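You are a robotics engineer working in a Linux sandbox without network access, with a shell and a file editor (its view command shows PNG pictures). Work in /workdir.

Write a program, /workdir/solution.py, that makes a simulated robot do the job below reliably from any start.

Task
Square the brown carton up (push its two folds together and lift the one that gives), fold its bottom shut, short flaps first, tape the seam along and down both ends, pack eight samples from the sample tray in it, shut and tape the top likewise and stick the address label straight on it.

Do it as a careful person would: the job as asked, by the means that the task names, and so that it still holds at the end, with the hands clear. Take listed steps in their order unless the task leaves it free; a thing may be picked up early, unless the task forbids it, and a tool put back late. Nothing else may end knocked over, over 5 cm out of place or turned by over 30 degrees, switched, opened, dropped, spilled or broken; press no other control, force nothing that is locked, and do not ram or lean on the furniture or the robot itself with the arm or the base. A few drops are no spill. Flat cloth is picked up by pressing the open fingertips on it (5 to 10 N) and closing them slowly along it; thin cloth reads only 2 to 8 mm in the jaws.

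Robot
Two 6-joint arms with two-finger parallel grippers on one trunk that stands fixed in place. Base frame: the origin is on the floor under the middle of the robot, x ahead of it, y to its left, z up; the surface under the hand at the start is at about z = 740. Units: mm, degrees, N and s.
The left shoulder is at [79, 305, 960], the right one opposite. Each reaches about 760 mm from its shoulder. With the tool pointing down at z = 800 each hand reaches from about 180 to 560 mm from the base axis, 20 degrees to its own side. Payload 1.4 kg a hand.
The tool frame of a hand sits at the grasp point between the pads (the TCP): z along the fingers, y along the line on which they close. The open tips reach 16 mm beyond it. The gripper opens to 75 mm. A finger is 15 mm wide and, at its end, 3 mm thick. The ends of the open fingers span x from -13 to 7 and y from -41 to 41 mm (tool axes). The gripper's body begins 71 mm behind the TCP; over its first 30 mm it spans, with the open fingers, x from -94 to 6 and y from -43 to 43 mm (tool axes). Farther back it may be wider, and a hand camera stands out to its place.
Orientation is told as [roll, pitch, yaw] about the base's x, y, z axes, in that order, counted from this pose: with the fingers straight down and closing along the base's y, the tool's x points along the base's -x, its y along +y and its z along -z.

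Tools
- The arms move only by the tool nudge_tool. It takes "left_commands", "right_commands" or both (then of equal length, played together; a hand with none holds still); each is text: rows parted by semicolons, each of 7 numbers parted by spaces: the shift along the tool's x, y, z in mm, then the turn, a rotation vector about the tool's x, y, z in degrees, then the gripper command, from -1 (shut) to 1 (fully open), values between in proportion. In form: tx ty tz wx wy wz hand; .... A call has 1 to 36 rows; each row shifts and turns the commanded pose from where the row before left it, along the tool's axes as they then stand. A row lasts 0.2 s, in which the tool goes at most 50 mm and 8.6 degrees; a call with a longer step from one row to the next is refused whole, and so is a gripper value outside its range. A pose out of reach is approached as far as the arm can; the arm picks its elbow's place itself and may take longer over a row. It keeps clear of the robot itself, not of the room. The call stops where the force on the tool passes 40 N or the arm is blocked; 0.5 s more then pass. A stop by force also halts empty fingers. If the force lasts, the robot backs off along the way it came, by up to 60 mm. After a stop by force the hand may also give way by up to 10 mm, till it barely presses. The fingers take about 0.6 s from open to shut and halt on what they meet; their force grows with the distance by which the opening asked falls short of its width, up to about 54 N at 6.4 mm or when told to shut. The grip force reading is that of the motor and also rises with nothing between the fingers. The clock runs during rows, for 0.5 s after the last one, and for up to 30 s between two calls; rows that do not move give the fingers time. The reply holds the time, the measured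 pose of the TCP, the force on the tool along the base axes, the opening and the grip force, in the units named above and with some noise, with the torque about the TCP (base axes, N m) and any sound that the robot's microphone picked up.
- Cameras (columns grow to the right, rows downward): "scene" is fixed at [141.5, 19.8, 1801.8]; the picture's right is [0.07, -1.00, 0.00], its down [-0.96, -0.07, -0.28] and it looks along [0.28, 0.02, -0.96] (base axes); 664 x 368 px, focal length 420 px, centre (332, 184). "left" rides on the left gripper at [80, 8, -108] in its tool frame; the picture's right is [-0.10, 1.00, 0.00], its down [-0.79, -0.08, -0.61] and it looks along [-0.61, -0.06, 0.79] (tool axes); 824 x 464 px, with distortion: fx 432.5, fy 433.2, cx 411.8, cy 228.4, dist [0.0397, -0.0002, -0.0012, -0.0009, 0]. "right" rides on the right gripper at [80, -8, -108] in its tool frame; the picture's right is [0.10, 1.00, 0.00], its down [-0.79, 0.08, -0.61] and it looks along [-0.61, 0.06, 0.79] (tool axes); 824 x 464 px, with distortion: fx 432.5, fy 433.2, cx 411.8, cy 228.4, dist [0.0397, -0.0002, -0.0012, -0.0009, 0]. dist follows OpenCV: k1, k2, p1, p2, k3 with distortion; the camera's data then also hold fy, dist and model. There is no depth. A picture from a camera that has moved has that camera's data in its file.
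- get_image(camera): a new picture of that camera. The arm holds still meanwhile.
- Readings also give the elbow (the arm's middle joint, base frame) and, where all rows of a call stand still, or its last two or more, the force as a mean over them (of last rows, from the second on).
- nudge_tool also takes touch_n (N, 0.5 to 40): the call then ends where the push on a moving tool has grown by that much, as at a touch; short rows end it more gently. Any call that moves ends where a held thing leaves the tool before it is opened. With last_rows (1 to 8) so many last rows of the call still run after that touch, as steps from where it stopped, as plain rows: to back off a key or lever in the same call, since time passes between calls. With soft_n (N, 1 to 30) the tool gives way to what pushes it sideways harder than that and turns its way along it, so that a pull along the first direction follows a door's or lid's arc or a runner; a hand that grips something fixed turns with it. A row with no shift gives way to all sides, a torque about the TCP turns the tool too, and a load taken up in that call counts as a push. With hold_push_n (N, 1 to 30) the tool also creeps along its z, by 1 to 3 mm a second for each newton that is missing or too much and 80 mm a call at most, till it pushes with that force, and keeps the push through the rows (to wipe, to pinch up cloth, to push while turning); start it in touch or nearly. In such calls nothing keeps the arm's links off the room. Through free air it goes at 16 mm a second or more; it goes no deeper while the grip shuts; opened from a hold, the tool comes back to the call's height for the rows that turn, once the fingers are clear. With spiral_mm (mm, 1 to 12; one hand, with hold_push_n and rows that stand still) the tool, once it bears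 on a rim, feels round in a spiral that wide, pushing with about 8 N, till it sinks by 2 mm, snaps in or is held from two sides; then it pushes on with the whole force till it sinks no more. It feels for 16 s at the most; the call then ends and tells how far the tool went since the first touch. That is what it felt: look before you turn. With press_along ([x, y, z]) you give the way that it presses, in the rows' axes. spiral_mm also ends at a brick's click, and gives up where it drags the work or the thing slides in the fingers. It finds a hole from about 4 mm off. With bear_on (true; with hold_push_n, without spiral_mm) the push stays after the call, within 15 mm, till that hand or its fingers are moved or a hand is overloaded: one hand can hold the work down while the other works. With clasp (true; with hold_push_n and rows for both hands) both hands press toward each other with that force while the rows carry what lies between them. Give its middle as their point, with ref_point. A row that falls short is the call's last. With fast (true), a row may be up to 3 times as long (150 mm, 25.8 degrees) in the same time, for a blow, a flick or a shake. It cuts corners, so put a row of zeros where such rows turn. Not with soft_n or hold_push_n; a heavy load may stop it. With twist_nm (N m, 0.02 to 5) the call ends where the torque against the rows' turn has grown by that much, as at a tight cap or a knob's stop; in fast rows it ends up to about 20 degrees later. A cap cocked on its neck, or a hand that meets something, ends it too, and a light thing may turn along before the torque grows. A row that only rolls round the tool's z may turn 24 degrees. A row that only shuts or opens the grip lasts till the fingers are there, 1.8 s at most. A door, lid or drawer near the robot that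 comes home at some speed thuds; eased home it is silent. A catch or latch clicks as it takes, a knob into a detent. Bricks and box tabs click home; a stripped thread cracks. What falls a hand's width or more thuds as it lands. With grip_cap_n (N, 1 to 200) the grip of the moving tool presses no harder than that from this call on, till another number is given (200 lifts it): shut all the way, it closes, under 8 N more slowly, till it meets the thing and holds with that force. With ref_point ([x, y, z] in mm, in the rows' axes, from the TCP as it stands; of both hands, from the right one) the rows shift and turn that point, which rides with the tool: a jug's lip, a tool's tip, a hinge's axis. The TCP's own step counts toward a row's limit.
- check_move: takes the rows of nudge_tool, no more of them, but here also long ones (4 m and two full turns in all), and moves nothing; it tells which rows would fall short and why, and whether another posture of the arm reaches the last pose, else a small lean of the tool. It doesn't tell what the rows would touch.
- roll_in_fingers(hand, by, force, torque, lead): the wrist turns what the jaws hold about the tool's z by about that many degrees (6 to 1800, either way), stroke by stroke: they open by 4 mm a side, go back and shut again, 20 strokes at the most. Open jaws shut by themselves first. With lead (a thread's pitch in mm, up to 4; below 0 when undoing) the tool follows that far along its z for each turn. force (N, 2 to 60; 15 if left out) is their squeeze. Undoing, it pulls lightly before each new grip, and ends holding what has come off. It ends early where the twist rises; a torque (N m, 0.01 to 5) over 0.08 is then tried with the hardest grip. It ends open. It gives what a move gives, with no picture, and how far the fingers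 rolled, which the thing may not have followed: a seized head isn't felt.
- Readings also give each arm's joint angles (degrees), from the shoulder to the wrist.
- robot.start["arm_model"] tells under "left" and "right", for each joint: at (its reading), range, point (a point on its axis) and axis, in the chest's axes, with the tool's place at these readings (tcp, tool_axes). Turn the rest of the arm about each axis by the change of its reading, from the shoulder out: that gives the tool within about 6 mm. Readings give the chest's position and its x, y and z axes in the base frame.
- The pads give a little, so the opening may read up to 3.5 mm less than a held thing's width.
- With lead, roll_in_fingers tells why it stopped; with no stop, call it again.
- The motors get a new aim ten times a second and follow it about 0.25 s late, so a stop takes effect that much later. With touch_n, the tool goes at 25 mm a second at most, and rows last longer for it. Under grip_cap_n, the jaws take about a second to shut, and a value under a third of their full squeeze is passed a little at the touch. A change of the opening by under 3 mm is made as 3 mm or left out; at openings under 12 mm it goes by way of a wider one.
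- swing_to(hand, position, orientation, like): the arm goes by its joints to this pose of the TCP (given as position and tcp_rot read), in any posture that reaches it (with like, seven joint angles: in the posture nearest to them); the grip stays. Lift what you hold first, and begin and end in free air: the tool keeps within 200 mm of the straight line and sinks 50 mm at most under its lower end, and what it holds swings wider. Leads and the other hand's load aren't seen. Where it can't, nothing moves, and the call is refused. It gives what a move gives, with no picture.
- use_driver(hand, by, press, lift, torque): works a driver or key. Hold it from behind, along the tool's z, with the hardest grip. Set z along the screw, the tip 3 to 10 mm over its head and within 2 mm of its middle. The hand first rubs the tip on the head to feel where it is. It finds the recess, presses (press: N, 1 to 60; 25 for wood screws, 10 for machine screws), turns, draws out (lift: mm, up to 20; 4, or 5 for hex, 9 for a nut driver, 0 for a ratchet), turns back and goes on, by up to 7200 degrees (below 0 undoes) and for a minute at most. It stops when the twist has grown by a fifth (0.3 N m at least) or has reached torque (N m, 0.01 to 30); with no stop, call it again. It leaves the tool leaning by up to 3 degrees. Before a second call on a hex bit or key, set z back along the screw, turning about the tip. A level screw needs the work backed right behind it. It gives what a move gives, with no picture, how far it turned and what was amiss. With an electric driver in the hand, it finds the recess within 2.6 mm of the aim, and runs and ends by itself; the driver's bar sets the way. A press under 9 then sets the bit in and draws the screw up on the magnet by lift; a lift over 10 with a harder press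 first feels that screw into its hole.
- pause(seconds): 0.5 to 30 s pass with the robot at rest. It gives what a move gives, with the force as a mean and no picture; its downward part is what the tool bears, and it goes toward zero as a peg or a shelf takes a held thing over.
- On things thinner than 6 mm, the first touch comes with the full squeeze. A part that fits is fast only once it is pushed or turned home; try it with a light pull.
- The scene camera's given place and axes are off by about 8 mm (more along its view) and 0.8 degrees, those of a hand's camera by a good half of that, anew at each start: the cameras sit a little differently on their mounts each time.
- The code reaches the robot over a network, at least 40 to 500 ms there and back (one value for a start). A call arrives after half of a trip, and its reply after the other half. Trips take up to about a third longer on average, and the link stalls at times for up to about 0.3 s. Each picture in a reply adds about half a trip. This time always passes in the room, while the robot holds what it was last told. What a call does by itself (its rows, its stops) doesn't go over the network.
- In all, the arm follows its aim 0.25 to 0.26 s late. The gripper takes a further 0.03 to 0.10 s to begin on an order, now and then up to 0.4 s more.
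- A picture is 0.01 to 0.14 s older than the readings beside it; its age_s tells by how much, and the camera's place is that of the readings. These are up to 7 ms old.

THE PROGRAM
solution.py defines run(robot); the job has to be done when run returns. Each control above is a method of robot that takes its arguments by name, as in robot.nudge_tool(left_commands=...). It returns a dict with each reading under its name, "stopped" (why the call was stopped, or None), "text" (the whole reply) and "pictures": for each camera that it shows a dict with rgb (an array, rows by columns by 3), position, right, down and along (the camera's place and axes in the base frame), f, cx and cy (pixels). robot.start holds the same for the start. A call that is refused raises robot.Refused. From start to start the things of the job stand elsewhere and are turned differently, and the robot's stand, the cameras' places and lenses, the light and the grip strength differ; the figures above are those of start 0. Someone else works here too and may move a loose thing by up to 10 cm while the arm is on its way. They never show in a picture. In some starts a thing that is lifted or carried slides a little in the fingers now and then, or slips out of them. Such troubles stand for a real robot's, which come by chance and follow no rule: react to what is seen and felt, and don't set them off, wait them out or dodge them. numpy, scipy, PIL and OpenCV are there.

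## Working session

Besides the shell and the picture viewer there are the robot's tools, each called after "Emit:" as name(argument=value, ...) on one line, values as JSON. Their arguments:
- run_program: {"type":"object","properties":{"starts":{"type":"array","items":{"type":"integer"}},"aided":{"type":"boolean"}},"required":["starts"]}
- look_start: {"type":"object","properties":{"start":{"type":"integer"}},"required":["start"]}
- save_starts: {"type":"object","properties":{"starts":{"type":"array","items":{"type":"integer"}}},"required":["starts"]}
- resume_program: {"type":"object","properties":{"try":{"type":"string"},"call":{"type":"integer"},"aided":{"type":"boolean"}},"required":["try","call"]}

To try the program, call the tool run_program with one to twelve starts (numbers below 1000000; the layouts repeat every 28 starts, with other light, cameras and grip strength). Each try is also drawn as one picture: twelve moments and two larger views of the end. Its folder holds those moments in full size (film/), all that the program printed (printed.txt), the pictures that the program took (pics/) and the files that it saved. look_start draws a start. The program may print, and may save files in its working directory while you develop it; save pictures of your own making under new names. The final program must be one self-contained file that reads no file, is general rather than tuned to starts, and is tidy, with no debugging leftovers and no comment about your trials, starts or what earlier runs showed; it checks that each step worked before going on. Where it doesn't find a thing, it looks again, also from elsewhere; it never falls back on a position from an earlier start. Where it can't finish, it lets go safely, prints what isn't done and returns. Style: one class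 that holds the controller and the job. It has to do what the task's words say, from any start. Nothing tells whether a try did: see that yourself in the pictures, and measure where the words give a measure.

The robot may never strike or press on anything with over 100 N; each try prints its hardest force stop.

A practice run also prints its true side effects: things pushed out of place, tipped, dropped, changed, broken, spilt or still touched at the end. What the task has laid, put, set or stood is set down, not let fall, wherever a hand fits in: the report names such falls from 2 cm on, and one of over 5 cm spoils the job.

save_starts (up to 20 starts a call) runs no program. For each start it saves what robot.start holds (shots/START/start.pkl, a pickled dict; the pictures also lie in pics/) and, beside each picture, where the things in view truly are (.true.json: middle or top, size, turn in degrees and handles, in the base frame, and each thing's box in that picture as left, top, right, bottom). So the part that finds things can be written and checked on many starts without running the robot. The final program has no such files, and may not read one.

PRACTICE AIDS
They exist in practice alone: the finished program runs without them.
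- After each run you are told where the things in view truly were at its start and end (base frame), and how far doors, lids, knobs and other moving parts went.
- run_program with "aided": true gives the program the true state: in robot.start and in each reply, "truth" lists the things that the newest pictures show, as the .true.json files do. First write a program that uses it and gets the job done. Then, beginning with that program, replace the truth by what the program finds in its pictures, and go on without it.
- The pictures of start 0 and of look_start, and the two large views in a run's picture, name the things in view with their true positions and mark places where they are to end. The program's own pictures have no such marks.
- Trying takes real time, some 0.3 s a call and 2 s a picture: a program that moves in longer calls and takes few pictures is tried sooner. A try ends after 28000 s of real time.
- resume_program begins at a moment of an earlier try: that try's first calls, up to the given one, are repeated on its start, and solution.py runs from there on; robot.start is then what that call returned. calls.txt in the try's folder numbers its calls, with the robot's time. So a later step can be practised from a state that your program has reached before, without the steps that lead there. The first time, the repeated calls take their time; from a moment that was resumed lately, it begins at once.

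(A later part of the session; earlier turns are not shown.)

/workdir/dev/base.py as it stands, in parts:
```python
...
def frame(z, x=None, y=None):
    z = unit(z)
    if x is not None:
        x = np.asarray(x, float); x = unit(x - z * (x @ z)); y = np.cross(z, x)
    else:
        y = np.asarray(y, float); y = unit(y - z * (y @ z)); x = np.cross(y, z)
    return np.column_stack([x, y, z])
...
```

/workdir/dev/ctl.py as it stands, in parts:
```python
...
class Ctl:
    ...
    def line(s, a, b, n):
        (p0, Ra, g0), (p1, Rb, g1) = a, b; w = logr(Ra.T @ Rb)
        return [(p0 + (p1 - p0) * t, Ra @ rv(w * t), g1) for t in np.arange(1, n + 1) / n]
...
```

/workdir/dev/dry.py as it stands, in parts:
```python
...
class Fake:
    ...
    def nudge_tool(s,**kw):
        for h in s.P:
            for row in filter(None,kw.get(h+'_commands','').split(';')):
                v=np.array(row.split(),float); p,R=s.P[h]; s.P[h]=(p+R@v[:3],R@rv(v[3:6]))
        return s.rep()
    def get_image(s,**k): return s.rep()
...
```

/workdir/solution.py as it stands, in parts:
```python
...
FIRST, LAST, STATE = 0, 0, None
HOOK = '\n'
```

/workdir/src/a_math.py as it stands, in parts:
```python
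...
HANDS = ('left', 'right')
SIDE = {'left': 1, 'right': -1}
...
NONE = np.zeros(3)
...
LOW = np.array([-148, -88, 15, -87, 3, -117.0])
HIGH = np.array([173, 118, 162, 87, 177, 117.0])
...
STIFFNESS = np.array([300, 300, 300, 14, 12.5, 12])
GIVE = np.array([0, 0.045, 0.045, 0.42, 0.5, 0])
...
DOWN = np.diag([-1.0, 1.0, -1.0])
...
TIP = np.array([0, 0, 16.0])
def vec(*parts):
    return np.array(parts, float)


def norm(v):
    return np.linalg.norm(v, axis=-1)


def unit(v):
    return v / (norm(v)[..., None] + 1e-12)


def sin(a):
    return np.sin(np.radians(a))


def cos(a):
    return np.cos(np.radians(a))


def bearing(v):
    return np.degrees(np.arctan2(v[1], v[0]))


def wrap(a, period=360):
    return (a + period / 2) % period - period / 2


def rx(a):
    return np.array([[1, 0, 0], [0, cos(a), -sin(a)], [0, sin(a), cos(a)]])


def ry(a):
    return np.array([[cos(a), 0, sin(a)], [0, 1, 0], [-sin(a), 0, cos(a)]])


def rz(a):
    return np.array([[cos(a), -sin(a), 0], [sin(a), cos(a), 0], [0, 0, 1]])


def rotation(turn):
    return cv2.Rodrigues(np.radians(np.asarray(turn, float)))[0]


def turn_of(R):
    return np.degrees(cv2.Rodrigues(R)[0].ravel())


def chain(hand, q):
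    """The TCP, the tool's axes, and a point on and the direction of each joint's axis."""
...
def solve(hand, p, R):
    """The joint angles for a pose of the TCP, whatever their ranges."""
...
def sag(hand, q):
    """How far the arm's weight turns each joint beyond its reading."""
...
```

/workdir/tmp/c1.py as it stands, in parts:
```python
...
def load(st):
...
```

View /workdir/tmp/a.png

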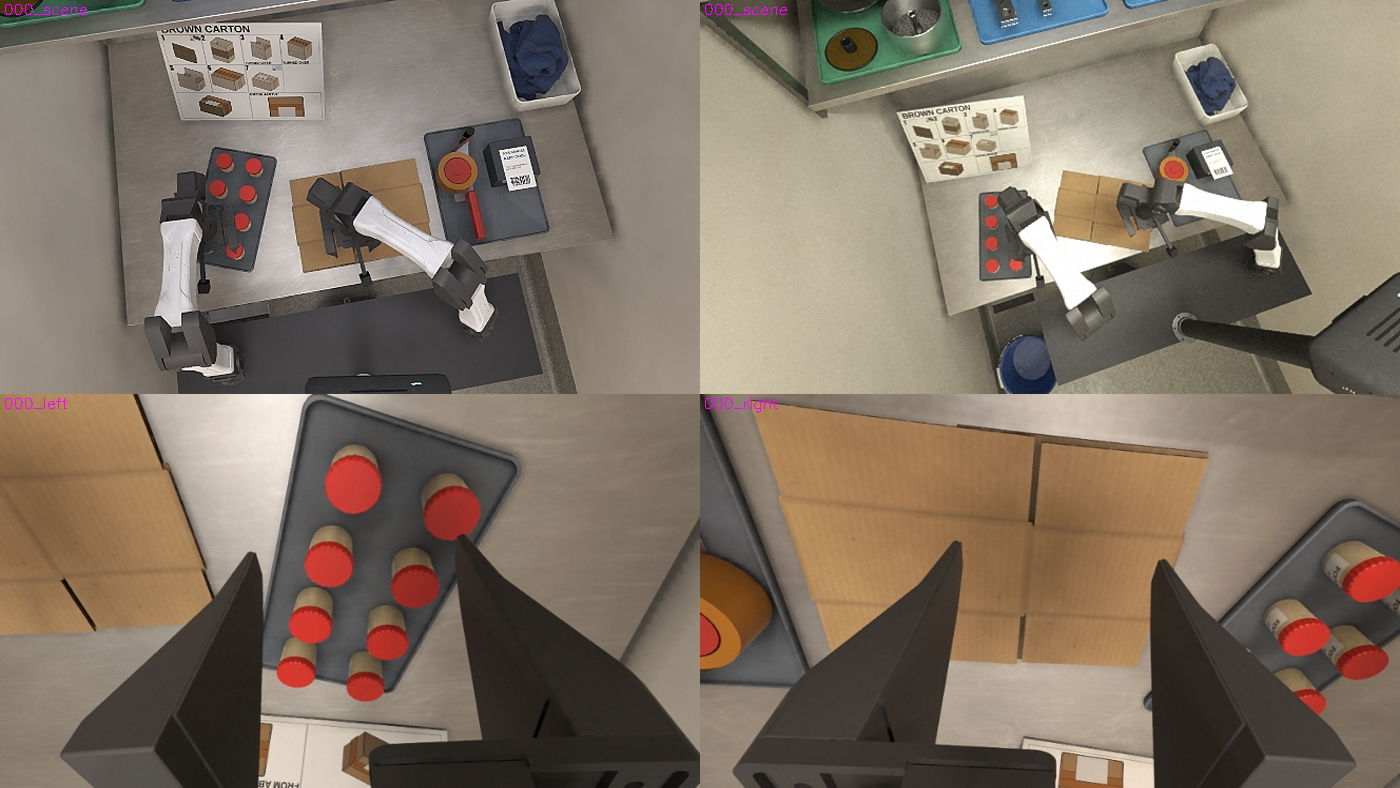

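```bash
cd /workdir
cat >> src/a_math.py <<'E'


def place(hand, q, errors):
    """Where the tool truly is at the readings q, for an arm with these errors (see ERROR_SIZES)."""
    p, R, points, _ = chain(hand, q + sag(hand, q) + errors[:6])
    tilt = rotation([*errors[9:11], 0])
    return points[0] + errors[6:9] + tilt @ (p - points[0]), tilt @ R


def pose(point, R, grip=None, at=TIP, force=NONE):
    """A goal: the tool's point `at` lies at `point` and pushes there with `force`; `grip` is the opening."""
    return Record(p=point - R @ at, R=R, grip=grip, at=at, force=force)


def shifted(goal, shift=NONE, back=0, grip=None):
    """The same goal without its force, moved by `shift` and drawn back along the fingers."""
    return pose(goal.p + shift + goal.R @ (goal.at - back * Z), goal.R, goal.grip if grip is None else grip, goal.at)


def between(a, b, t):
    start, end = a.p + a.R @ b.at, b.p + b.R @ b.at
    return pose(start + t * (end - start), a.R @ rotation(t * turn_of(a.R.T @ b.R)), b.grip, b.at,
                a.force + t * (b.force - a.force))


def shares(count):
    """Even steps up to 1, at least `count` of them."""
    return np.linspace(0, 1, int(count) + 2)[1:]
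E
cat > src/b_shapes.py <<'E'


def block(*spans):
    return np.array(list(product(*spans)), float)


def drum(x, y, radius, heights):
    return np.array([[x + radius * cos(a), y + radius * sin(a), z] for a in range(0, 360, 15) for z in heights])


def hand_bodies(opening):
    """Two fingers, the gripper's body, its motor and the camera, as convex bodies in the tool's frame."""
    finger = np.vstack([block((-6, 6), (0, 3), (16,)), block((-44, 7), (0, 16), (-42,)),
                        block((-92, 7), (0, 21), (-58, -71))]) + opening / 2 * Y
    return [finger, finger * vec(1, -1, 1), block((-94, 6), (-43, 43), (-71, -101)),
            block((-73, -15), (-29, 29), (-101, -195)), block((72, 104), (-24, 24), (-103, -135))]
E
cat > src/c_vision.py <<'E'


# Usual size of an arm's errors: joint zeros, shift and tilt of its base, shift and turn of its camera, zoom (%).
ERROR_SIZES = vec(1.2, 0.8, 0.8, 2.5, 2.5, 2.5, 5, 5, 5, 0.6, 0.6, 4, 4, 10, 0.4, 0.4, 0.4, 0.3)


def project(view, points):
    seen = (points - view.centre) @ view.axes @ view.lens.T
    return seen[..., :2] / np.maximum(seen[..., 2:], 5)


def sight(view, pixels):
    return unit(np.insert(np.asarray(pixels, float), 2, 1, axis=-1) @ np.linalg.inv(view.lens).T @ view.axes.T)


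def matches(views):
    """Spots that two views share, as rows of: the two views' numbers, the pixel in one, the pixel in the other."""
    sift, found, rows = cv2.SIFT_create(600, contrastThreshold=0.015), {}, []
    for number, view in enumerate(views):
        spots, looks = sift.detectAndCompute(cv2.cvtColor(view.rgb, cv2.COLOR_RGB2GRAY), np.uint8(view.free))
        if len(spots) > 1:
            found[number] = np.array([spot.pt for spot in spots]) - 0.25, np.sqrt(looks / looks.sum(1, keepdims=True))
    for a, b in combinations(found, 2):
        unlike = 1 - found[a][1] @ found[b][1].T
        best, two = unlike.argmin(1), np.partition(unlike, 1, axis=1)
        sure = (unlike.argmin(0)[best] == np.arange(len(best))) & (two[:, 0] < 0.6 * two[:, 1])
        rows += [(a, b, *found[a][0][i], *found[b][0][best[i]]) for i in np.flatnonzero(sure)]
    return np.array(rows)


def misses(views, rows):
    """By how many pixels the two lines of sight of each match pass each other."""
    a, b = rows[:, :2].T.astype(int)
    centres = np.array([view.centre for view in views])
    casts = np.array([view.axes @ np.linalg.inv(view.lens) for view in views])
    one, other = (unit(np.einsum('nij,nj->ni', casts[k], np.insert(pixels, 2, 1, axis=1)))
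                  for k, pixels in ((a, rows[:, 2:4]), (b, rows[:, 4:])))
    first, second = np.cross(centres[a] - centres[b], one), np.cross(centres[a] - centres[b], other)
    return views[0].lens[0, 0] * (first * other).sum(1) / np.hypot(norm(first), norm(second))
E
cat > src/d_ctl.py <<'E'


HOME = vec(0, 5, 95, 70, 90, 0)
SURVEY = np.array([
    (5, 25, 60, 70, 120, -100), (25, 40, 70, 65, 95, -95), (30, -5, 145, 40, 145, -90), (45, 0, 140, -5, 130, -95),
    (15, 0, 135, -55, 30, -85), (15, 25, 130, -45, 140, 85), (-25, 10, 105, 10, 35, -35), (10, 30, 85, 30, 35, -65),
    (30, 0, 120, 50, 40, -5), (-25, 0, 140, 10, 35, 45), (10, 35, 100, 10, 25, 105), (10, 45, 80, 55, 20, 95),
    (-25, 0, 110, 80, 40, 110), (40, 5, 105, 75, 95, 70), (25, 30, 80, 65, 125, 75), (25, 30, 70, 40, 105, 40)], float)


class Packer:
    """The controller and the job. A step that cannot be done raises RuntimeError."""

    def __init__(self, robot):
        self.robot = robot
        self.reply = robot.start
        self.heard = ''
        self.errors = {hand: np.zeros(len(ERROR_SIZES)) for hand in HANDS}
        self.sent = {hand: solve(hand, *self.reading(hand)) for hand in HANDS}
        self.goal = {hand: self.posture(hand, self.sent[hand], 75) for hand in HANDS}
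        self.grip = dict.fromkeys(HANDS, 75)
        self.load = dict.fromkeys(HANDS)
        self.mounts = {}
        for hand in HANDS:
            (p, R), shot = self.reading(hand), robot.start['pictures'][hand]
            self.mounts[hand] = R.T @ (shot['position'] - p), R.T @ camera_axes(shot)

    # Moving the arms

    def reading(self, hand):
        roll, pitch, yaw = self.reply[hand + '_tcp_rot']
        return vec(*self.reply[hand + '_position']), rz(yaw) @ ry(pitch) @ rx(roll) @ DOWN

    def where(self, hand, at=TIP):
        """The true place of a point of the tool, and the tool's axes."""
        q = solve(hand, *self.reading(hand))
        p, R = place(hand, q + GIVE * STIFFNESS * np.radians(q - self.sent[hand]), self.errors[hand])
        return p + R @ at, R

    def opening(self, hand):
        return self.reply[hand + '_grip_width']

    def posture(self, hand, q, grip=None):
        p, R = place(hand, q, self.errors[hand])
        return pose(p + R @ TIP, R, grip)

    def joints(self, hand, goal):
        """The readings that put the tool at a goal. Beyond a joint's range, its place counts for more than its turn."""
        errors, base = self.errors[hand], vec(60, 300 * SIDE[hand], 960)
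        tilt = rotation([*errors[9:11], 0])
        q = solve(hand, base + tilt.T @ (goal.p - base - errors[6:9]), tilt.T @ goal.R) - errors[:6]
        q -= sag(hand, q)
        if np.all((LOW < q) & (q < HIGH)):
            return q

        def fault(angles):
            p, R = place(hand, angles, errors)
            return np.r_[3 * (p - goal.p + (R - goal.R) @ goal.at), turn_of(R @ goal.R.T)]
        return least_squares(fault, np.clip(q, LOW + 1, HIGH - 1), bounds=(LOW, HIGH), ftol=1e-3, max_nfev=15).x

    def command(self, hand, goal):
        """The angles to ask of the soft joints, so that they reach a goal under its force and the hand's load."""
        q = self.joints(hand, goal)
        p, R, points, axes = chain(hand, q)
        moments = np.cross(p + R @ goal.at - points, goal.force)
        if self.load[hand]:
            moments += np.cross(p + R @ self.load[hand].middle - points, self.load[hand].weight * Z)
        return np.clip(q + (axes * moments).sum(1) / 1000 * (np.degrees(1 / STIFFNESS) + GIVE), LOW - 1, HIGH + 1)

    def note(self, reply):
        self.reply = reply
        self.heard += ' '.join(line for line in reply['text'].splitlines() if line.startswith('heard'))

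    def wait(self, seconds):
        self.note(self.robot.pause(seconds=seconds))

    def anchor(self, hand, q):
        """Go to a posture by an absolute move, so that the pose from which the rows count is known."""
        p, R, _, _ = chain(hand, q)
        M = R @ DOWN
        angles = [bearing((M[2, 2], M[2, 1])), -np.degrees(np.arcsin(M[2, 0])), bearing(M[:, 0])]
        self.note(self.robot.swing_to(hand=hand, position=p.tolist(), orientation=vec(*angles).tolist(),
                                      like=np.insert(q, 2, 0).tolist()))
        self.sent[hand], self.goal[hand] = q, self.posture(hand, q)

    def play(self, paths, **options):
        """Play a list of goals for each hand, a row or more for each goal."""
        rows = {hand: [] for hand in paths}
        for k in range(max(map(len, paths.values()))):
            ends, count = {}, 0
            for hand, path in paths.items():
                goal = self.goal[hand] = path[min(k, len(path) - 1)]
                self.grip[hand] = self.grip[hand] if goal.grip is None else goal.grip
                ends[hand] = self.command(hand, goal)
                step = row(hand, self.sent[hand], ends[hand])
                count = max(count, norm(step[:3]) / 42, norm(step[3:]) / 7.5)
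            for hand, end in ends.items():
                angles = np.linspace(self.sent[hand], end, int(count) + 2)
                rows[hand] += [' '.join(f'{v:.4f}' for v in (*row(hand, a, b), self.grip[hand] / 37.5 - 1))
                               for a, b in zip(angles, angles[1:])]
                self.sent[hand] = end
        for k in range(0, max(map(len, rows.values())), 36):
            self.note(self.robot.nudge_tool(**{hand + '_commands': ';'.join(rows[hand][k:k + 36]) for hand in rows},
                                            **options))
            trouble = self.reply['stopped'] or ' '.join(key for key in self.reply if 'out of reach' in key)
            if trouble:
                for hand in paths:
                    self.sent[hand] = solve(hand, *self.reading(hand))
                    self.goal[hand] = self.posture(hand, self.sent[hand])
                raise RuntimeError(trouble)

    def move(self, step=20, turn=6, cap=None, **goals):
        """Go straight through each hand's goal or list of goals, by at most `step` mm and `turn` degrees a row."""
        lists = {hand: [self.goal[hand]] + (way if isinstance(way, list) else [way]) for hand, way in goals.items()}
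        paths = {hand: [] for hand in goals}
        for k in range(1, min(map(len, lists.values()))):
            legs = {hand: way[k - 1:k + 1] for hand, way in lists.items()}
            count = max(max(norm(b.p - a.p + (b.R - a.R) @ b.at) / step, norm(turn_of(a.R.T @ b.R)) / turn,
                            norm(b.force - a.force) / 3) for a, b in legs.values())
            for hand, (a, b) in legs.items():
                paths[hand] += [between(a, b, t) for t in shares(count)]
        self.play(paths, **({'grip_cap_n': cap} if cap else {}))

    def jaws(self, hand, opening, cap=None):
        """Set the jaws where the hand stands; tells how far open they stay."""
        self.move(cap=cap, **{hand: [Record(**{**vars(self.goal[hand]), 'grip': opening})] * 4})
        return self.opening(hand)
E
cat >> src/a_math.py <<'E'


def row(hand, a, b):
    """The shift and turn along the tool's axes from one set of joint angles to another."""
    (p, R, _, _), (next_p, next_R, _, _) = chain(hand, a), chain(hand, b)
    return np.r_[R.T @ (next_p - p), turn_of(R.T @ next_R)]
E
cat >> src/c_vision.py <<'E'


def camera_axes(shot):
    return np.column_stack([shot['right'], shot['down'], shot['along']])


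def cover(view, bodies, shrink=1):
    """The pixels that convex bodies cover, in a picture `shrink` times smaller."""
    mask = np.zeros(view.rgb[::shrink, ::shrink].shape[:2], np.uint8)
    for body in bodies:
        corners = np.clip(project(view, body), -5000, 5000) * 8 / shrink
        cv2.fillConvexPoly(mask, cv2.convexHull(np.int32(corners.round())), 1, shift=3)
    return mask
E
cat > src/e_see.py <<'E'

    # Seeing

    def look(self, camera):
        shot = self.robot.get_image(camera=camera)['pictures'][camera]
        lens = np.array([[shot['f'], 0, shot['cx'] - 0.5], [0, shot.get('fy', shot['f']), shot['cy'] - 0.5], [0, 0, 1]])
        rgb = np.ascontiguousarray(shot['rgb'], np.uint8)
        rgb, inside = (cv2.undistort(picture, lens, vec(*shot.get('dist', [0] * 5)))
                       for picture in (rgb, np.full(rgb.shape[:2], 255, np.uint8)))
        view = Record(camera=camera, rgb=rgb, free=inside == 255, lens=lens, given_lens=lens,
                      centre=vec(*shot['position']), axes=camera_axes(shot))
        if camera in HANDS:
            shift, turn = self.mounts[camera]
            R = view.axes @ turn.T
            view.q = solve(camera, view.centre - R @ shift, R)
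            p, R = self.seat(view)
            hidden = cover(view, [p + body @ R.T for body in hand_bodies(self.opening(camera))[:3]]) | ~view.free
            view.free = cv2.dilate(hidden, np.ones((15, 15), np.uint8)) == 0
        return view

    def seat(self, view):
        """Set a hand camera's true place from the arm's errors; tells the tool's pose."""
        errors, (shift, turn) = self.errors[view.camera], self.mounts[view.camera]
        p, R = place(view.camera, view.q, errors)
        view.centre, view.axes = p + R @ (shift + turn @ errors[11:14]), R @ turn @ rotation(errors[14:17])
        view.lens = view.given_lens * vec(1 + errors[17] / 100, 1 + errors[17] / 100, 1)
        return p, R

    def survey(self):
        """Look over the table from many postures."""
        for hand in HANDS:
            self.anchor(hand, HOME)
        self.views = []
        for last, q in zip([HOME, *SURVEY], [*SURVEY, HOME]):
            self.play({hand: [self.posture(hand, last + t * (q - last)) for t in shares(abs(q - last).max() / 6)]
                       for hand in HANDS})
            self.views += [self.look(hand) for hand in HANDS]
        self.scene = self.look('scene')

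    def calibrate(self, views):
        """Find the errors of both arms and their cameras that make all views agree."""
        rows = matches(views)

        def fault(x, rows):
            self.errors = dict(zip(HANDS, x.reshape(2, -1) * ERROR_SIZES))
            for view in views:
                self.seat(view)
            return misses(views, rows)
        x = np.zeros(2 * len(ERROR_SIZES))
        for scale in (30, 15, 8, 4, 2, 1, 0.6, 0.6, 0.6):
            near = rows[abs(fault(x, rows)) < 4 * scale]
            miss = fault(x, near)
            slopes = np.array([fault(x + 0.01 * change, near) - miss for change in np.eye(len(x))]) / 0.01
            weighted = slopes * 0.2 / (scale + miss ** 2 / scale) ** 2
            x -= np.linalg.solve(weighted @ slopes.T + np.eye(len(x)), weighted @ miss + x)
        return np.sum(abs(fault(x, rows)) < 1)
E
cat > src/y_run.py <<'E'

    def steps(self):
        return [('survey', self.survey)]
E
cat > dev/wrap.py <<'E'


# ---------------- development harness (not in the final file)
import pickle, base64, zlib, traceback, time, sys
np.set_printoptions(precision=1, suppress=True, linewidth=190)
def I(v): return ','.join('%d' % round(x) for x in np.ravel(v))
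def F1(v): return ','.join('%.1f' % x for x in np.ravel(v))
LOG = open('log.txt', 'w')
def say(*a): print(*a, file=LOG); LOG.flush()
class Spy:
    def __init__(s, robot, n): s.r, s.n, s.start, s.Refused, s.truth, s.data = robot, n, robot.start, robot.Refused, robot.start.get('truth', []), []
    def __getattr__(s, k):
        def f(**kw):
            r = getattr(s.r, k)(**kw); s.n += 1; s.truth = r.get('truth', s.truth)
            fr = [x for x in traceback.extract_stack()[:-1] if x.name not in ('play', 'move', 'travel', 'run', '<module>', 'wait', 'look', '<listcomp>', 'g', '<lambda>', 'jaws')][-1]
            j = s.job; d = dict(n=s.n, call=k, at='%s:%d' % (fr.name, fr.lineno), r={a: b for a, b in r.items() if a != 'pictures'}, cam=kw.get('camera'), hands=[h for h in HANDS if h + '_commands' in kw or kw.get('hand') == h], sent=dict(j.sent), goal={h: vars(g) for h, g in j.goal.items()})
            if k != 'get_image':
                j.reply = r; d['where'] = {h: j.where(h, j.goal[h].at) for h in HANDS}
            s.data.append(d)
            return r
        return f
    def T(s, name): return ([t for t in s.truth if t['name'].endswith(name)] + [None])[0]
def run(robot):
    state = pickle.loads(zlib.decompress(base64.b64decode(STATE))) if STATE else None
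    spy = Spy(robot, state[0] if state else 0)
    if state:
        job = Packer.__new__(Packer); vars(job).update(state[1]); job.robot = spy
    else: job = Packer(spy)
    spy.job = job; states = {}; globals()['SPY'] = spy
    exec(HOOK, globals(), dict(job=job))
    try:
        for k, (name, step) in list(enumerate(job.steps()))[FIRST:LAST + 1]:
            say('== %d %s #%d t%.0f' % (k, name, spy.n, job.reply['time'])); step()
            keep = {a: b for a, b in vars(job).items() if a not in ('robot', 'views', 'scene')}; keep['reply'] = {a: b for a, b in job.reply.items() if a not in ('pictures', 'truth')}
            states[k] = pickle.dumps((spy.n, keep)); pickle.dump(states, open('states.pkl', 'wb'))
        say('== done #%d t%.0f' % (spy.n, job.reply['time'])); print('done')
    except Exception as e:
        msg = 'FAIL #%d %r %s' % (spy.n, e, [(f.name, f.lineno) for f in traceback.extract_tb(e.__traceback__)][1:6]); say(msg); print(msg)
        for cam in ('scene',) + HANDS: spy.get_image(camera=cam)
    pickle.dump(spy.data, open('data.pkl', 'wb'))
E
cat > dev/mk.py <<'E'
# mk.py final | mk.py FIRST LAST [run-folder-glob]   (resume: state after stage FIRST-1 of that run)
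import sys, glob, pickle, base64, zlib, os
os.chdir('/workdir'); src = ''.join(open(f).read() for f in sorted(glob.glob('src/*.py')))
if sys.argv[1] != 'final':
    a, b = int(sys.argv[1]), int(sys.argv[2]); st = None
    if a:
        d = glob.glob('runs/' + sys.argv[3])[0]; raw = pickle.load(open(d + '/states.pkl', 'rb'))[a - 1]; st = base64.b64encode(zlib.compress(raw)); print('resume', d, 'call', pickle.loads(raw)[0])
    src += open('dev/wrap.py').read() + 'FIRST, LAST, STATE = %d, %d, %r\nHOOK = %r\n' % (a, b, st, open('dev/hook.py').read())
open('solution.py', 'w').write(src); compile(src, 'solution.py', 'exec')
E
echo "" > dev/hook.py; python3 dev/mk.py 0 0; python3 - <<'E'
import pickle,numpy as np
L=pickle.load(open('/workdir/dev/layouts.pkl','rb'))
for k in range(28):
    l=L[k]; t=l.get('sample tray'); print(k, 'L',l['address label']['centre'][:2] if 'address label' in l else None,'C',l['brown carton']['centre'][:2],l['brown carton']['yaw'],'T',t and (t['centre'][:2],t['yaw']))
E
```

```text
0 L [426.0, -384.0] C [400.0, 99.0] -90.0 T None
1 L [435.0, -514.0] C [443.0, 6.0] -90.0 T ([468.0, 322.0], 30.0)
2 L [485.0, -514.0] C [465.0, 1.0] -94.0 T ([439.0, 313.0], 91.0)
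3 L [435.0, -364.0] C [442.0, 154.0] -118.0 T None
4 L [385.0, -514.0] C [369.0, 14.0] -72.0 T ([366.0, 335.0], -55.0)
5 L [385.0, -364.0] C [349.0, 166.0] -114.0 T ([405.0, 494.0], -131.0)
6 L [385.0, -464.0] C [350.0, 49.0] -90.0 T None
7 L [385.0, -414.0] C [296.0, 117.0] -92.0 T None
8 L [435.0, -564.0] C [405.0, -64.0] -103.0 T ([501.0, 262.0], 1.0)
9 L [435.0, -414.0] C [408.0, 86.0] -75.0 T None
10 L [435.0, -464.0] C [399.0, 94.0] -106.0 T None
11 L [385.0, -414.0] C [355.0, 121.0] -90.0 T None
12 L [385.0, -464.0] C [395.0, 73.0] -87.0 T None
13 L [485.0, -414.0] C [494.0, 110.0] -95.0 T ([475.0, 416.0], -67.0)
14 L [535.0, -464.0] C [500.0, 49.0] -90.0 T None
15 L [535.0, -514.0] C [498.0, -6.0] -92.0 T None
16 L [535.0, -364.0] C [512.0, 199.0] -78.0 T None
17 L [435.0, -414.0] C [418.0, 92.0] -73.0 T ([426.0, 404.0], 113.0)
18 L [485.0, -514.0] C [480.0, 21.0] -77.0 T ([518.0, 351.0], 140.0)
19 L [535.0, -364.0] C [500.0, 149.0] -90.0 T None
20 L [485.0, -414.0] C [449.0, 90.0] -101.0 T ([458.0, 420.0], 135.0)
21 L [485.0, -364.0] C [489.0, 149.0] -98.0 T None
22 L [385.0, -514.0] C [409.0, 0.0] -80.0 T ([417.0, 268.0], -105.0)
23 L [485.0, -414.0] C [455.0, 94.0] -97.0 T None
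24 L [385.0, -464.0] C [357.0, 41.0] -94.0 T None
25 L [435.0, -514.0] C [400.0, -1.0] -90.0 T ([479.0, 274.0], 70.0)
26 L [535.0, -414.0] C [501.0, 92.0] -106.0 T None
27 L [385.0, -464.0] C [365.0, 52.0] -73.0 T None
```

Emit:
run_program(starts=[3,4,7,8,16,22], aided=true)

```text
start 3: the program ran to its end; ended at 67 s after 54 calls; force stops 0; side effects: none; picture: runs/055_start3/film.png
truly, at the start (base frame, mm): brown carton middle [442.0, 154.0, 742.0], turned -118.0 degrees; sample middle [479.0, 507.0, 768.0], turned -112.0 degrees; brown carton inside top [398.0, 177.0, 818.0], turned -118.0 degrees; sample middle [383.0, 444.0, 768.0], turned -94.0 degrees; sample middle [327.0, 543.0, 768.0], turned -115.0 degrees; sample middle [459.0, 425.0, 768.0], turned -105.0 degrees; sample middle [403.0, 525.0, 768.0], turned -101.0 degrees; sample middle [307.0, 462.0, 768.0], turned -108.0 degrees; sample middle [535.0, 407.0, 768.0], turned -91.0 degrees; sample middle [554.0, 489.0, 768.0], turned -98.0 degrees; address label middle [435.0, -364.0, 820.0], turned -90.0 degrees; brown carton back bottom flap middle [290.0, 65.0, 751.0], turned to 0.0 degrees (shut 90.0, open 0.0); brown carton back wall middle [373.0, 21.0, 751.0], turned to 178.0 degrees (shut 90.0, open 0.0); brown carton front bottom flap middle [359.0, 198.0, 742.0], turned to 0.0 degrees (shut 90.0, open 0.0); brown carton back top flap middle [456.0, -22.0, 751.0], turned to 0.0 degrees (shut 90.0, open 0.0); brown carton left bottom flap middle [379.0, 227.0, 748.0], turned to 0.0 degrees (shut 90.0, open 0.0)
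truly, at the end (base frame, mm): brown carton middle [442.0, 154.0, 742.0], turned -118.0 degrees; sample middle [479.0, 507.0, 768.0], turned -112.0 degrees; brown carton inside top [398.0, 177.0, 818.0], turned -118.0 degrees; sample middle [383.0, 444.0, 768.0], turned -94.0 degrees; sample middle [327.0, 543.0, 768.0], turned -115.0 degrees; sample middle [459.0, 425.0, 768.0], turned -105.0 degrees; sample middle [403.0, 525.0, 768.0], turned -101.0 degrees; sample middle [307.0, 462.0, 768.0], turned -108.0 degrees; sample middle [535.0, 407.0, 768.0], turned -91.0 degrees; sample middle [554.0, 489.0, 768.0], turned -98.0 degrees; address label middle [435.0, -364.0, 820.0], turned -90.0 degrees; label feeder middle [461.0, -364.0, 782.0], turned -90.0 degrees; brown carton left bottom flap middle [379.0, 227.0, 748.0], turned to 0.0 degrees (shut 90.0, open 0.0); red tape gun middle [426.0, -218.0, 774.0], turned 0.0 degrees; tape gun tray middle [430.0, -291.0, 746.0], turned -90.0 degrees; brown carton front bottom flap middle [359.0, 198.0, 742.0], turned to 0.0 degrees (shut 90.0, open 0.0)
truly, parts that move: brown carton back bottom flap turns from 90 (shut) to 0 (open) degrees: 0 at the start, 0 to 0 on the way, 0 at the end; brown carton back wall turns from 90 (shut) to 0 (open) degrees: 178 at the start, 178 to 178 on the way, 178 at the end; brown carton front bottom flap turns from 90 (shut) to 0 (open) degrees: 0 at the start, 0 to 0 on the way, 0 at the end; brown carton back top flap turns from 90 (shut) to 0 (open) degrees: 0 at the start, 0 to 0 on the way, 0 at the end; brown carton left bottom flap turns from 90 (shut) to 0 (open) degrees: 0 at the start, 0 to 0 on the way, 0 at the end; brown carton left top flap turns from 90 (shut) to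 0 (open) degrees: 0 at the start, 0 to 0 on the way, 0 at the end; brown carton left wall turns from 90 (shut) to 0 (open) degrees: 2 at the start, 2 to 2 on the way, 2 at the end; brown carton front top flap turns from 90 (shut) to 0 (open) degrees: 0 at the start, 0 to 0 on the way, 0 at the end
done

start 4: the program ran to its end; ended at 62 s after 54 calls; force stops 0; side effects: none; picture: runs/055_start4/film.png
truly, at the start (base frame, mm): brown carton middle [369.0, 14.0, 742.0], turned -72.0 degrees; sample middle [422.0, 324.0, 768.0], turned -57.0 degrees; brown carton inside top [322.0, -2.0, 818.0], turned -72.0 degrees; sample middle [310.0, 347.0, 768.0], turned -53.0 degrees; sample middle [437.0, 437.0, 768.0], turned -50.0 degrees; sample middle [295.0, 233.0, 768.0], turned -60.0 degrees; sample middle [359.0, 279.0, 768.0], turned -46.0 degrees; sample middle [374.0, 392.0, 768.0], turned -64.0 degrees; sample middle [246.0, 302.0, 768.0], turned -67.0 degrees; sample middle [486.0, 369.0, 768.0], turned -43.0 degrees; address label middle [385.0, -514.0, 820.0], turned -90.0 degrees; brown carton left bottom flap middle [273.0, 19.0, 748.0], turned to 0.0 degrees (shut 90.0, open 0.0); brown carton front bottom flap middle [280.0, -16.0, 742.0], turned to 0.0 degrees (shut 90.0, open 0.0); sample tray middle [366.0, 335.0, 746.0], turned -55.0 degrees; brown carton left wall middle [358.0, 47.0, 748.0], turned to 2.0 degrees (shut 90.0, open 0.0); brown carton left top flap middle [444.0, 75.0, 748.0], turned to 0.0 degrees (shut 90.0, open 0.0)
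truly, at the end (base frame, mm): brown carton middle [369.0, 14.0, 742.0], turned -72.0 degrees; sample middle [422.0, 324.0, 768.0], turned -57.0 degrees; brown carton inside top [322.0, -2.0, 818.0], turned -72.0 degrees; sample middle [310.0, 347.0, 768.0], turned -53.0 degrees; sample middle [437.0, 437.0, 768.0], turned -50.0 degrees; sample middle [295.0, 233.0, 768.0], turned -60.0 degrees; sample middle [359.0, 279.0, 768.0], turned -46.0 degrees; sample middle [374.0, 392.0, 768.0], turned -64.0 degrees; sample middle [246.0, 302.0, 768.0], turned -67.0 degrees; sample middle [486.0, 369.0, 768.0], turned -43.0 degrees; address label middle [385.0, -514.0, 820.0], turned -90.0 degrees; red tape gun middle [376.0, -368.0, 774.0], turned 0.0 degrees; sample tray middle [366.0, 335.0, 746.0], turned -55.0 degrees; brown carton back bottom flap middle [326.0, -158.0, 751.0], turned to 0.0 degrees (shut 90.0, open 0.0); tape gun tray middle [380.0, -441.0, 746.0], turned -90.0 degrees; brown carton back wall middle [416.0, -129.0, 751.0], turned to 178.0 degrees (shut 90.0, open 0.0)
truly, parts that move: brown carton left bottom flap turns from 90 (shut) to 0 (open) degrees: 0 at the start, 0 to 0 on the way, 0 at the end; brown carton front bottom flap turns from 90 (shut) to 0 (open) degrees: 0 at the start, 0 to 0 on the way, 0 at the end; brown carton left wall turns from 90 (shut) to 0 (open) degrees: 2 at the start, 2 to 2 on the way, 2 at the end; brown carton left top flap turns from 90 (shut) to 0 (open) degrees: 0 at the start, 0 to 0 on the way, 0 at the end; brown carton back bottom flap turns from 90 (shut) to 0 (open) degrees: 0 at the start, 0 to 0 on the way, 0 at the end; brown carton back wall turns from 90 (shut) to 0 (open) degrees: 178 at the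 start, 178 to 178 on the way, 178 at the end; brown carton right wall turns from 90 (shut) to 0 (open) degrees: 2 at the start, 2 to 2 on the way, 2 at the end; brown carton right top flap turns from 90 (shut) to 0 (open) degrees: -0 at the start, -0 to -0 on the way, -0 at the end
done

start 7: the program ran to its end; ended at 76 s after 54 calls; force stops 0; side effects: none; picture: runs/055_start7/film.png
truly, at the start (base frame, mm): brown carton middle [296.0, 117.0, 742.0], turned -92.0 degrees; sample middle [356.0, 474.0, 768.0], turned -102.0 degrees; brown carton inside top [246.0, 119.0, 818.0], turned -92.0 degrees; sample middle [508.0, 437.0, 768.0], turned -99.0 degrees; sample middle [487.0, 356.0, 768.0], turned -92.0 degrees; sample middle [336.0, 393.0, 768.0], turned -95.0 degrees; sample middle [412.0, 374.0, 768.0], turned -106.0 degrees; sample middle [432.0, 456.0, 768.0], turned -113.0 degrees; sample middle [280.0, 493.0, 768.0], turned -116.0 degrees; sample middle [260.0, 411.0, 768.0], turned -109.0 degrees; address label middle [385.0, -414.0, 820.0], turned -90.0 degrees; brown carton back wall middle [289.0, -33.0, 751.0], turned to 178.0 degrees (shut 90.0, open 0.0); brown carton back bottom flap middle [195.0, -29.0, 751.0], turned to 0.0 degrees (shut 90.0, open 0.0); brown carton back top flap middle [383.0, -37.0, 751.0], turned to 0.0 degrees (shut 90.0, open 0.0); brown carton front bottom flap middle [202.0, 121.0, 742.0], turned to 0.0 degrees (shut 90.0, open 0.0); brown carton left wall middle [297.0, 152.0, 748.0], turned to 2.0 degrees (shut 90.0, open 0.0)
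truly, at the end (base frame, mm): sample middle [356.0, 474.0, 768.0], turned -102.0 degrees; brown carton inside top [246.0, 119.0, 818.0], turned -92.0 degrees; sample middle [508.0, 437.0, 768.0], turned -99.0 degrees; sample middle [487.0, 356.0, 768.0], turned -92.0 degrees; sample middle [336.0, 393.0, 768.0], turned -95.0 degrees; sample middle [412.0, 374.0, 768.0], turned -106.0 degrees; sample middle [432.0, 456.0, 768.0], turned -113.0 degrees; sample middle [280.0, 493.0, 768.0], turned -116.0 degrees; sample middle [260.0, 411.0, 768.0], turned -109.0 degrees; address label middle [385.0, -414.0, 820.0], turned -90.0 degrees; red tape gun middle [376.0, -268.0, 774.0], turned 0.0 degrees; label feeder middle [411.0, -414.0, 782.0], turned -90.0 degrees; tape gun tray middle [380.0, -341.0, 746.0], turned -90.0 degrees; sample tray middle [384.0, 424.0, 746.0], turned -104.0 degrees; brown carton left top flap middle [387.0, 148.0, 748.0], turned to 0.0 degrees (shut 90.0, open 0.0); brown carton left wall middle [297.0, 152.0, 748.0], turned to 2.0 degrees (shut 90.0, open 0.0)
truly, parts that move: brown carton back wall turns from 90 (shut) to 0 (open) degrees: 178 at the start, 178 to 178 on the way, 178 at the end; brown carton back bottom flap turns from 90 (shut) to 0 (open) degrees: 0 at the start, 0 to 0 on the way, 0 at the end; brown carton back top flap turns from 90 (shut) to 0 (open) degrees: 0 at the start, 0 to 0 on the way, 0 at the end; brown carton front bottom flap turns from 90 (shut) to 0 (open) degrees: 0 at the start, 0 to 0 on the way, 0 at the end; brown carton left wall turns from 90 (shut) to 0 (open) degrees: 2 at the start, 2 to 2 on the way, 2 at the end; brown carton left top flap turns from 90 (shut) to 0 (open) degrees: 0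 at the start, 0 to 0 on the way, 0 at the end; brown carton front top flap turns from 90 (shut) to 0 (open) degrees: 0 at the start, 0 to 0 on the way, 0 at the end; brown carton right top flap turns from 90 (shut) to 0 (open) degrees: -0 at the start, -0 to -0 on the way, -0 at the end
done

start 8: the program ran to its end; ended at 70 s after 54 calls; force stops 0; side effects: none; picture: runs/055_start8/film.png
truly, at the start (base frame, mm): brown carton middle [405.0, -64.0, 742.0], turned -103.0 degrees; sample middle [462.0, 144.0, 768.0], turned -11.0 degrees; brown carton inside top [357.0, -53.0, 818.0], turned -103.0 degrees; sample middle [457.0, 378.0, 768.0], turned 6.0 degrees; sample middle [541.0, 380.0, 768.0], turned 13.0 degrees; sample middle [546.0, 146.0, 768.0], turned -4.0 degrees; sample middle [460.0, 222.0, 768.0], turned 3.0 degrees; sample middle [459.0, 300.0, 768.0], turned -8.0 degrees; sample middle [542.0, 302.0, 768.0], turned -1.0 degrees; sample middle [544.0, 224.0, 768.0], turned 10.0 degrees; address label middle [435.0, -564.0, 820.0], turned -90.0 degrees; brown carton left bottom flap middle [325.0, -10.0, 748.0], turned to 0.0 degrees (shut 90.0, open 0.0); brown carton front bottom flap middle [314.0, -43.0, 742.0], turned to 0.0 degrees (shut 90.0, open 0.0); brown carton left wall middle [413.0, -30.0, 748.0], turned to 2.0 degrees (shut 90.0, open 0.0); brown carton back bottom flap middle [281.0, -190.0, 751.0], turned to 0.0 degrees (shut 90.0, open 0.0); sample tray middle [501.0, 262.0, 746.0], turned 1.0 degrees
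truly, at the end (base frame, mm): brown carton middle [405.0, -64.0, 742.0], turned -103.0 degrees; sample middle [462.0, 144.0, 768.0], turned -11.0 degrees; brown carton inside top [357.0, -53.0, 818.0], turned -103.0 degrees; sample middle [457.0, 378.0, 768.0], turned 6.0 degrees; sample middle [541.0, 380.0, 768.0], turned 13.0 degrees; sample middle [546.0, 146.0, 768.0], turned -4.0 degrees; sample middle [460.0, 222.0, 768.0], turned 3.0 degrees; sample middle [459.0, 300.0, 768.0], turned -8.0 degrees; sample middle [542.0, 302.0, 768.0], turned -1.0 degrees; sample middle [544.0, 224.0, 768.0], turned 10.0 degrees; address label middle [435.0, -564.0, 820.0], turned -90.0 degrees; brown carton back wall middle [372.0, -210.0, 751.0], turned to 178.0 degrees (shut 90.0, open 0.0); red tape gun middle [426.0, -418.0, 774.0], turned 0.0 degrees; brown carton right top flap middle [452.0, -264.0, 744.0], turned to -0.0 degrees (shut 90.0, open 0.0); brown carton back bottom flap middle [281.0, -190.0, 751.0], turned to 0.0 degrees (shut 90.0, open 0.0); brown carton back top flap middle [464.0, -231.0, 751.0], turned to 0.0 degrees (shut 90.0, open 0.0)
truly, parts that move: brown carton left bottom flap turns from 90 (shut) to 0 (open) degrees: 0 at the start, 0 to 0 on the way, 0 at the end; brown carton front bottom flap turns from 90 (shut) to 0 (open) degrees: 0 at the start, 0 to 0 on the way, 0 at the end; brown carton left wall turns from 90 (shut) to 0 (open) degrees: 2 at the start, 2 to 2 on the way, 2 at the end; brown carton back bottom flap turns from 90 (shut) to 0 (open) degrees: 0 at the start, 0 to 0 on the way, 0 at the end; brown carton back wall turns from 90 (shut) to 0 (open) degrees: 178 at the start, 178 to 178 on the way, 178 at the end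; brown carton back top flap turns from 90 (shut) to 0 (open) degrees: 0 at the start, 0 to 0 on the way, 0 at the end; brown carton front top flap turns from 90 (shut) to 0 (open) degrees: 0 at the start, 0 to 0 on the way, 0 at the end; brown carton left top flap turns from 90 (shut) to 0 (open) degrees: 0 at the start, 0 to 0 on the way, 0 at the end
done

start 16: the program ran to its end; ended at 77 s after 54 calls; force stops 0; side effects: none; picture: runs/055_start16/film.png
truly, at the start (base frame, mm): brown carton middle [512.0, 199.0, 742.0], turned -78.0 degrees; sample middle [667.0, 436.0, 768.0], turned -71.0 degrees; brown carton inside top [463.0, 188.0, 818.0], turned -78.0 degrees; sample middle [435.0, 407.0, 768.0], turned -88.0 degrees; sample middle [512.0, 417.0, 768.0], turned -74.0 degrees; sample middle [657.0, 519.0, 768.0], turned -78.0 degrees; sample middle [425.0, 491.0, 768.0], turned -95.0 degrees; sample middle [579.0, 510.0, 768.0], turned -92.0 degrees; sample middle [590.0, 426.0, 768.0], turned -85.0 degrees; sample middle [502.0, 500.0, 768.0], turned -81.0 degrees; address label middle [535.0, -364.0, 820.0], turned -90.0 degrees; brown carton back bottom flap middle [451.0, 33.0, 751.0], turned to 0.0 degrees (shut 90.0, open 0.0); brown carton right bottom flap middle [462.0, -1.0, 744.0], turned to -0.0 degrees (shut 90.0, open 0.0); brown carton front bottom flap middle [420.0, 179.0, 742.0], turned to 0.0 degrees (shut 90.0, open 0.0); brown carton left bottom flap middle [417.0, 214.0, 748.0], turned to 0.0 degrees (shut 90.0, open 0.0); brown carton back wall middle [543.0, 52.0, 751.0], turned to 178.0 degrees (shut 90.0, open 0.0)
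truly, at the end (base frame, mm): brown carton middle [512.0, 199.0, 742.0], turned -78.0 degrees; sample middle [667.0, 436.0, 768.0], turned -71.0 degrees; brown carton inside top [463.0, 188.0, 818.0], turned -78.0 degrees; sample middle [435.0, 407.0, 768.0], turned -88.0 degrees; sample middle [512.0, 417.0, 768.0], turned -74.0 degrees; sample middle [657.0, 519.0, 768.0], turned -78.0 degrees; sample middle [425.0, 491.0, 768.0], turned -95.0 degrees; sample middle [579.0, 510.0, 768.0], turned -92.0 degrees; sample middle [590.0, 426.0, 768.0], turned -85.0 degrees; sample middle [502.0, 500.0, 768.0], turned -81.0 degrees; address label middle [535.0, -364.0, 820.0], turned -90.0 degrees; brown carton left bottom flap middle [417.0, 214.0, 748.0], turned to 0.0 degrees (shut 90.0, open 0.0); brown carton front bottom flap middle [420.0, 179.0, 742.0], turned to 0.0 degrees (shut 90.0, open 0.0); brown carton left wall middle [505.0, 233.0, 748.0], turned to 2.0 degrees (shut 90.0, open 0.0); label feeder middle [561.0, -364.0, 782.0], turned -90.0 degrees; tape gun tray middle [530.0, -291.0, 746.0], turned -90.0 degrees
truly, parts that move: brown carton back bottom flap turns from 90 (shut) to 0 (open) degrees: 0 at the start, 0 to 0 on the way, 0 at the end; brown carton right bottom flap turns from 90 (shut) to 0 (open) degrees: -0 at the start, -0 to -0 on the way, -0 at the end; brown carton front bottom flap turns from 90 (shut) to 0 (open) degrees: 0 at the start, 0 to 0 on the way, 0 at the end; brown carton left bottom flap turns from 90 (shut) to 0 (open) degrees: 0 at the start, 0 to 0 on the way, 0 at the end; brown carton back wall turns from 90 (shut) to 0 (open) degrees: 178 at the start, 178 to 178 on the way, 178 at the end; brown carton left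 wall turns from 90 (shut) to 0 (open) degrees: 2 at the start, 2 to 2 on the way, 2 at the end; brown carton left top flap turns from 90 (shut) to 0 (open) degrees: 0 at the start, 0 to 0 on the way, 0 at the end; brown carton front top flap turns from 90 (shut) to 0 (open) degrees: 0 at the start, 0 to 0 on the way, 0 at the end
done

start 22: the program ran to its end; ended at 68 s after 54 calls; force stops 0; side effects: none; picture: runs/055_start22/film.png
truly, at the start (base frame, mm): brown carton middle [409.0, 0.0, 742.0], turned -80.0 degrees; sample middle [466.0, 299.0, 768.0], turned -114.0 degrees; brown carton inside top [360.0, -8.0, 818.0], turned -80.0 degrees; sample middle [294.0, 258.0, 768.0], turned -110.0 degrees; sample middle [391.0, 319.0, 768.0], turned -103.0 degrees; sample middle [315.0, 339.0, 768.0], turned -117.0 degrees; sample middle [369.0, 238.0, 768.0], turned -96.0 degrees; sample middle [520.0, 198.0, 768.0], turned -93.0 degrees; sample middle [444.0, 218.0, 768.0], turned -107.0 degrees; sample middle [541.0, 279.0, 768.0], turned -100.0 degrees; address label middle [385.0, -514.0, 820.0], turned -90.0 degrees; brown carton front bottom flap middle [316.0, -16.0, 742.0], turned to 0.0 degrees (shut 90.0, open 0.0); brown carton left bottom flap middle [314.0, 19.0, 748.0], turned to 0.0 degrees (shut 90.0, open 0.0); sample tray middle [417.0, 268.0, 746.0], turned -105.0 degrees; brown carton back bottom flap middle [342.0, -164.0, 751.0], turned to 0.0 degrees (shut 90.0, open 0.0); brown carton left wall middle [403.0, 35.0, 748.0], turned to 2.0 degrees (shut 90.0, open 0.0)
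truly, at the end (base frame, mm): brown carton middle [409.0, 0.0, 742.0], turned -80.0 degrees; sample middle [466.0, 299.0, 768.0], turned -114.0 degrees; brown carton inside top [360.0, -8.0, 818.0], turned -80.0 degrees; sample middle [294.0, 258.0, 768.0], turned -110.0 degrees; sample middle [391.0, 319.0, 768.0], turned -103.0 degrees; sample middle [369.0, 238.0, 768.0], turned -96.0 degrees; sample middle [520.0, 198.0, 768.0], turned -93.0 degrees; sample middle [444.0, 218.0, 768.0], turned -107.0 degrees; sample middle [541.0, 279.0, 768.0], turned -100.0 degrees; address label middle [385.0, -514.0, 820.0], turned -90.0 degrees; red tape gun middle [376.0, -368.0, 774.0], turned 0.0 degrees; sample tray middle [417.0, 268.0, 746.0], turned -105.0 degrees; brown carton right bottom flap middle [351.0, -198.0, 744.0], turned to -0.0 degrees (shut 90.0, open 0.0); brown carton back bottom flap middle [342.0, -164.0, 751.0], turned to 0.0 degrees (shut 90.0, open 0.0); tape gun tray middle [380.0, -441.0, 746.0], turned -90.0 degrees; brown carton right wall middle [440.0, -183.0, 744.0], turned to 2.0 degrees (shut 90.0, open 0.0)
truly, parts that move: brown carton front bottom flap turns from 90 (shut) to 0 (open) degrees: 0 at the start, 0 to 0 on the way, 0 at the end; brown carton left bottom flap turns from 90 (shut) to 0 (open) degrees: 0 at the start, 0 to 0 on the way, 0 at the end; brown carton back bottom flap turns from 90 (shut) to 0 (open) degrees: 0 at the start, 0 to 0 on the way, 0 at the end; brown carton left wall turns from 90 (shut) to 0 (open) degrees: 2 at the start, 2 to 2 on the way, 2 at the end; brown carton back wall turns from 90 (shut) to 0 (open) degrees: 178 at the start, 178 to 178 on the way, 178 at the end; brown carton back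 top flap turns from 90 (shut) to 0 (open) degrees: 0 at the start, 0 to 0 on the way, 0 at the end; brown carton right top flap turns from 90 (shut) to 0 (open) degrees: -0 at the start, -0 to -0 on the way, -0 at the end; brown carton right wall turns from 90 (shut) to 0 (open) degrees: 2 at the start, 2 to 2 on the way, 2 at the end
done
```

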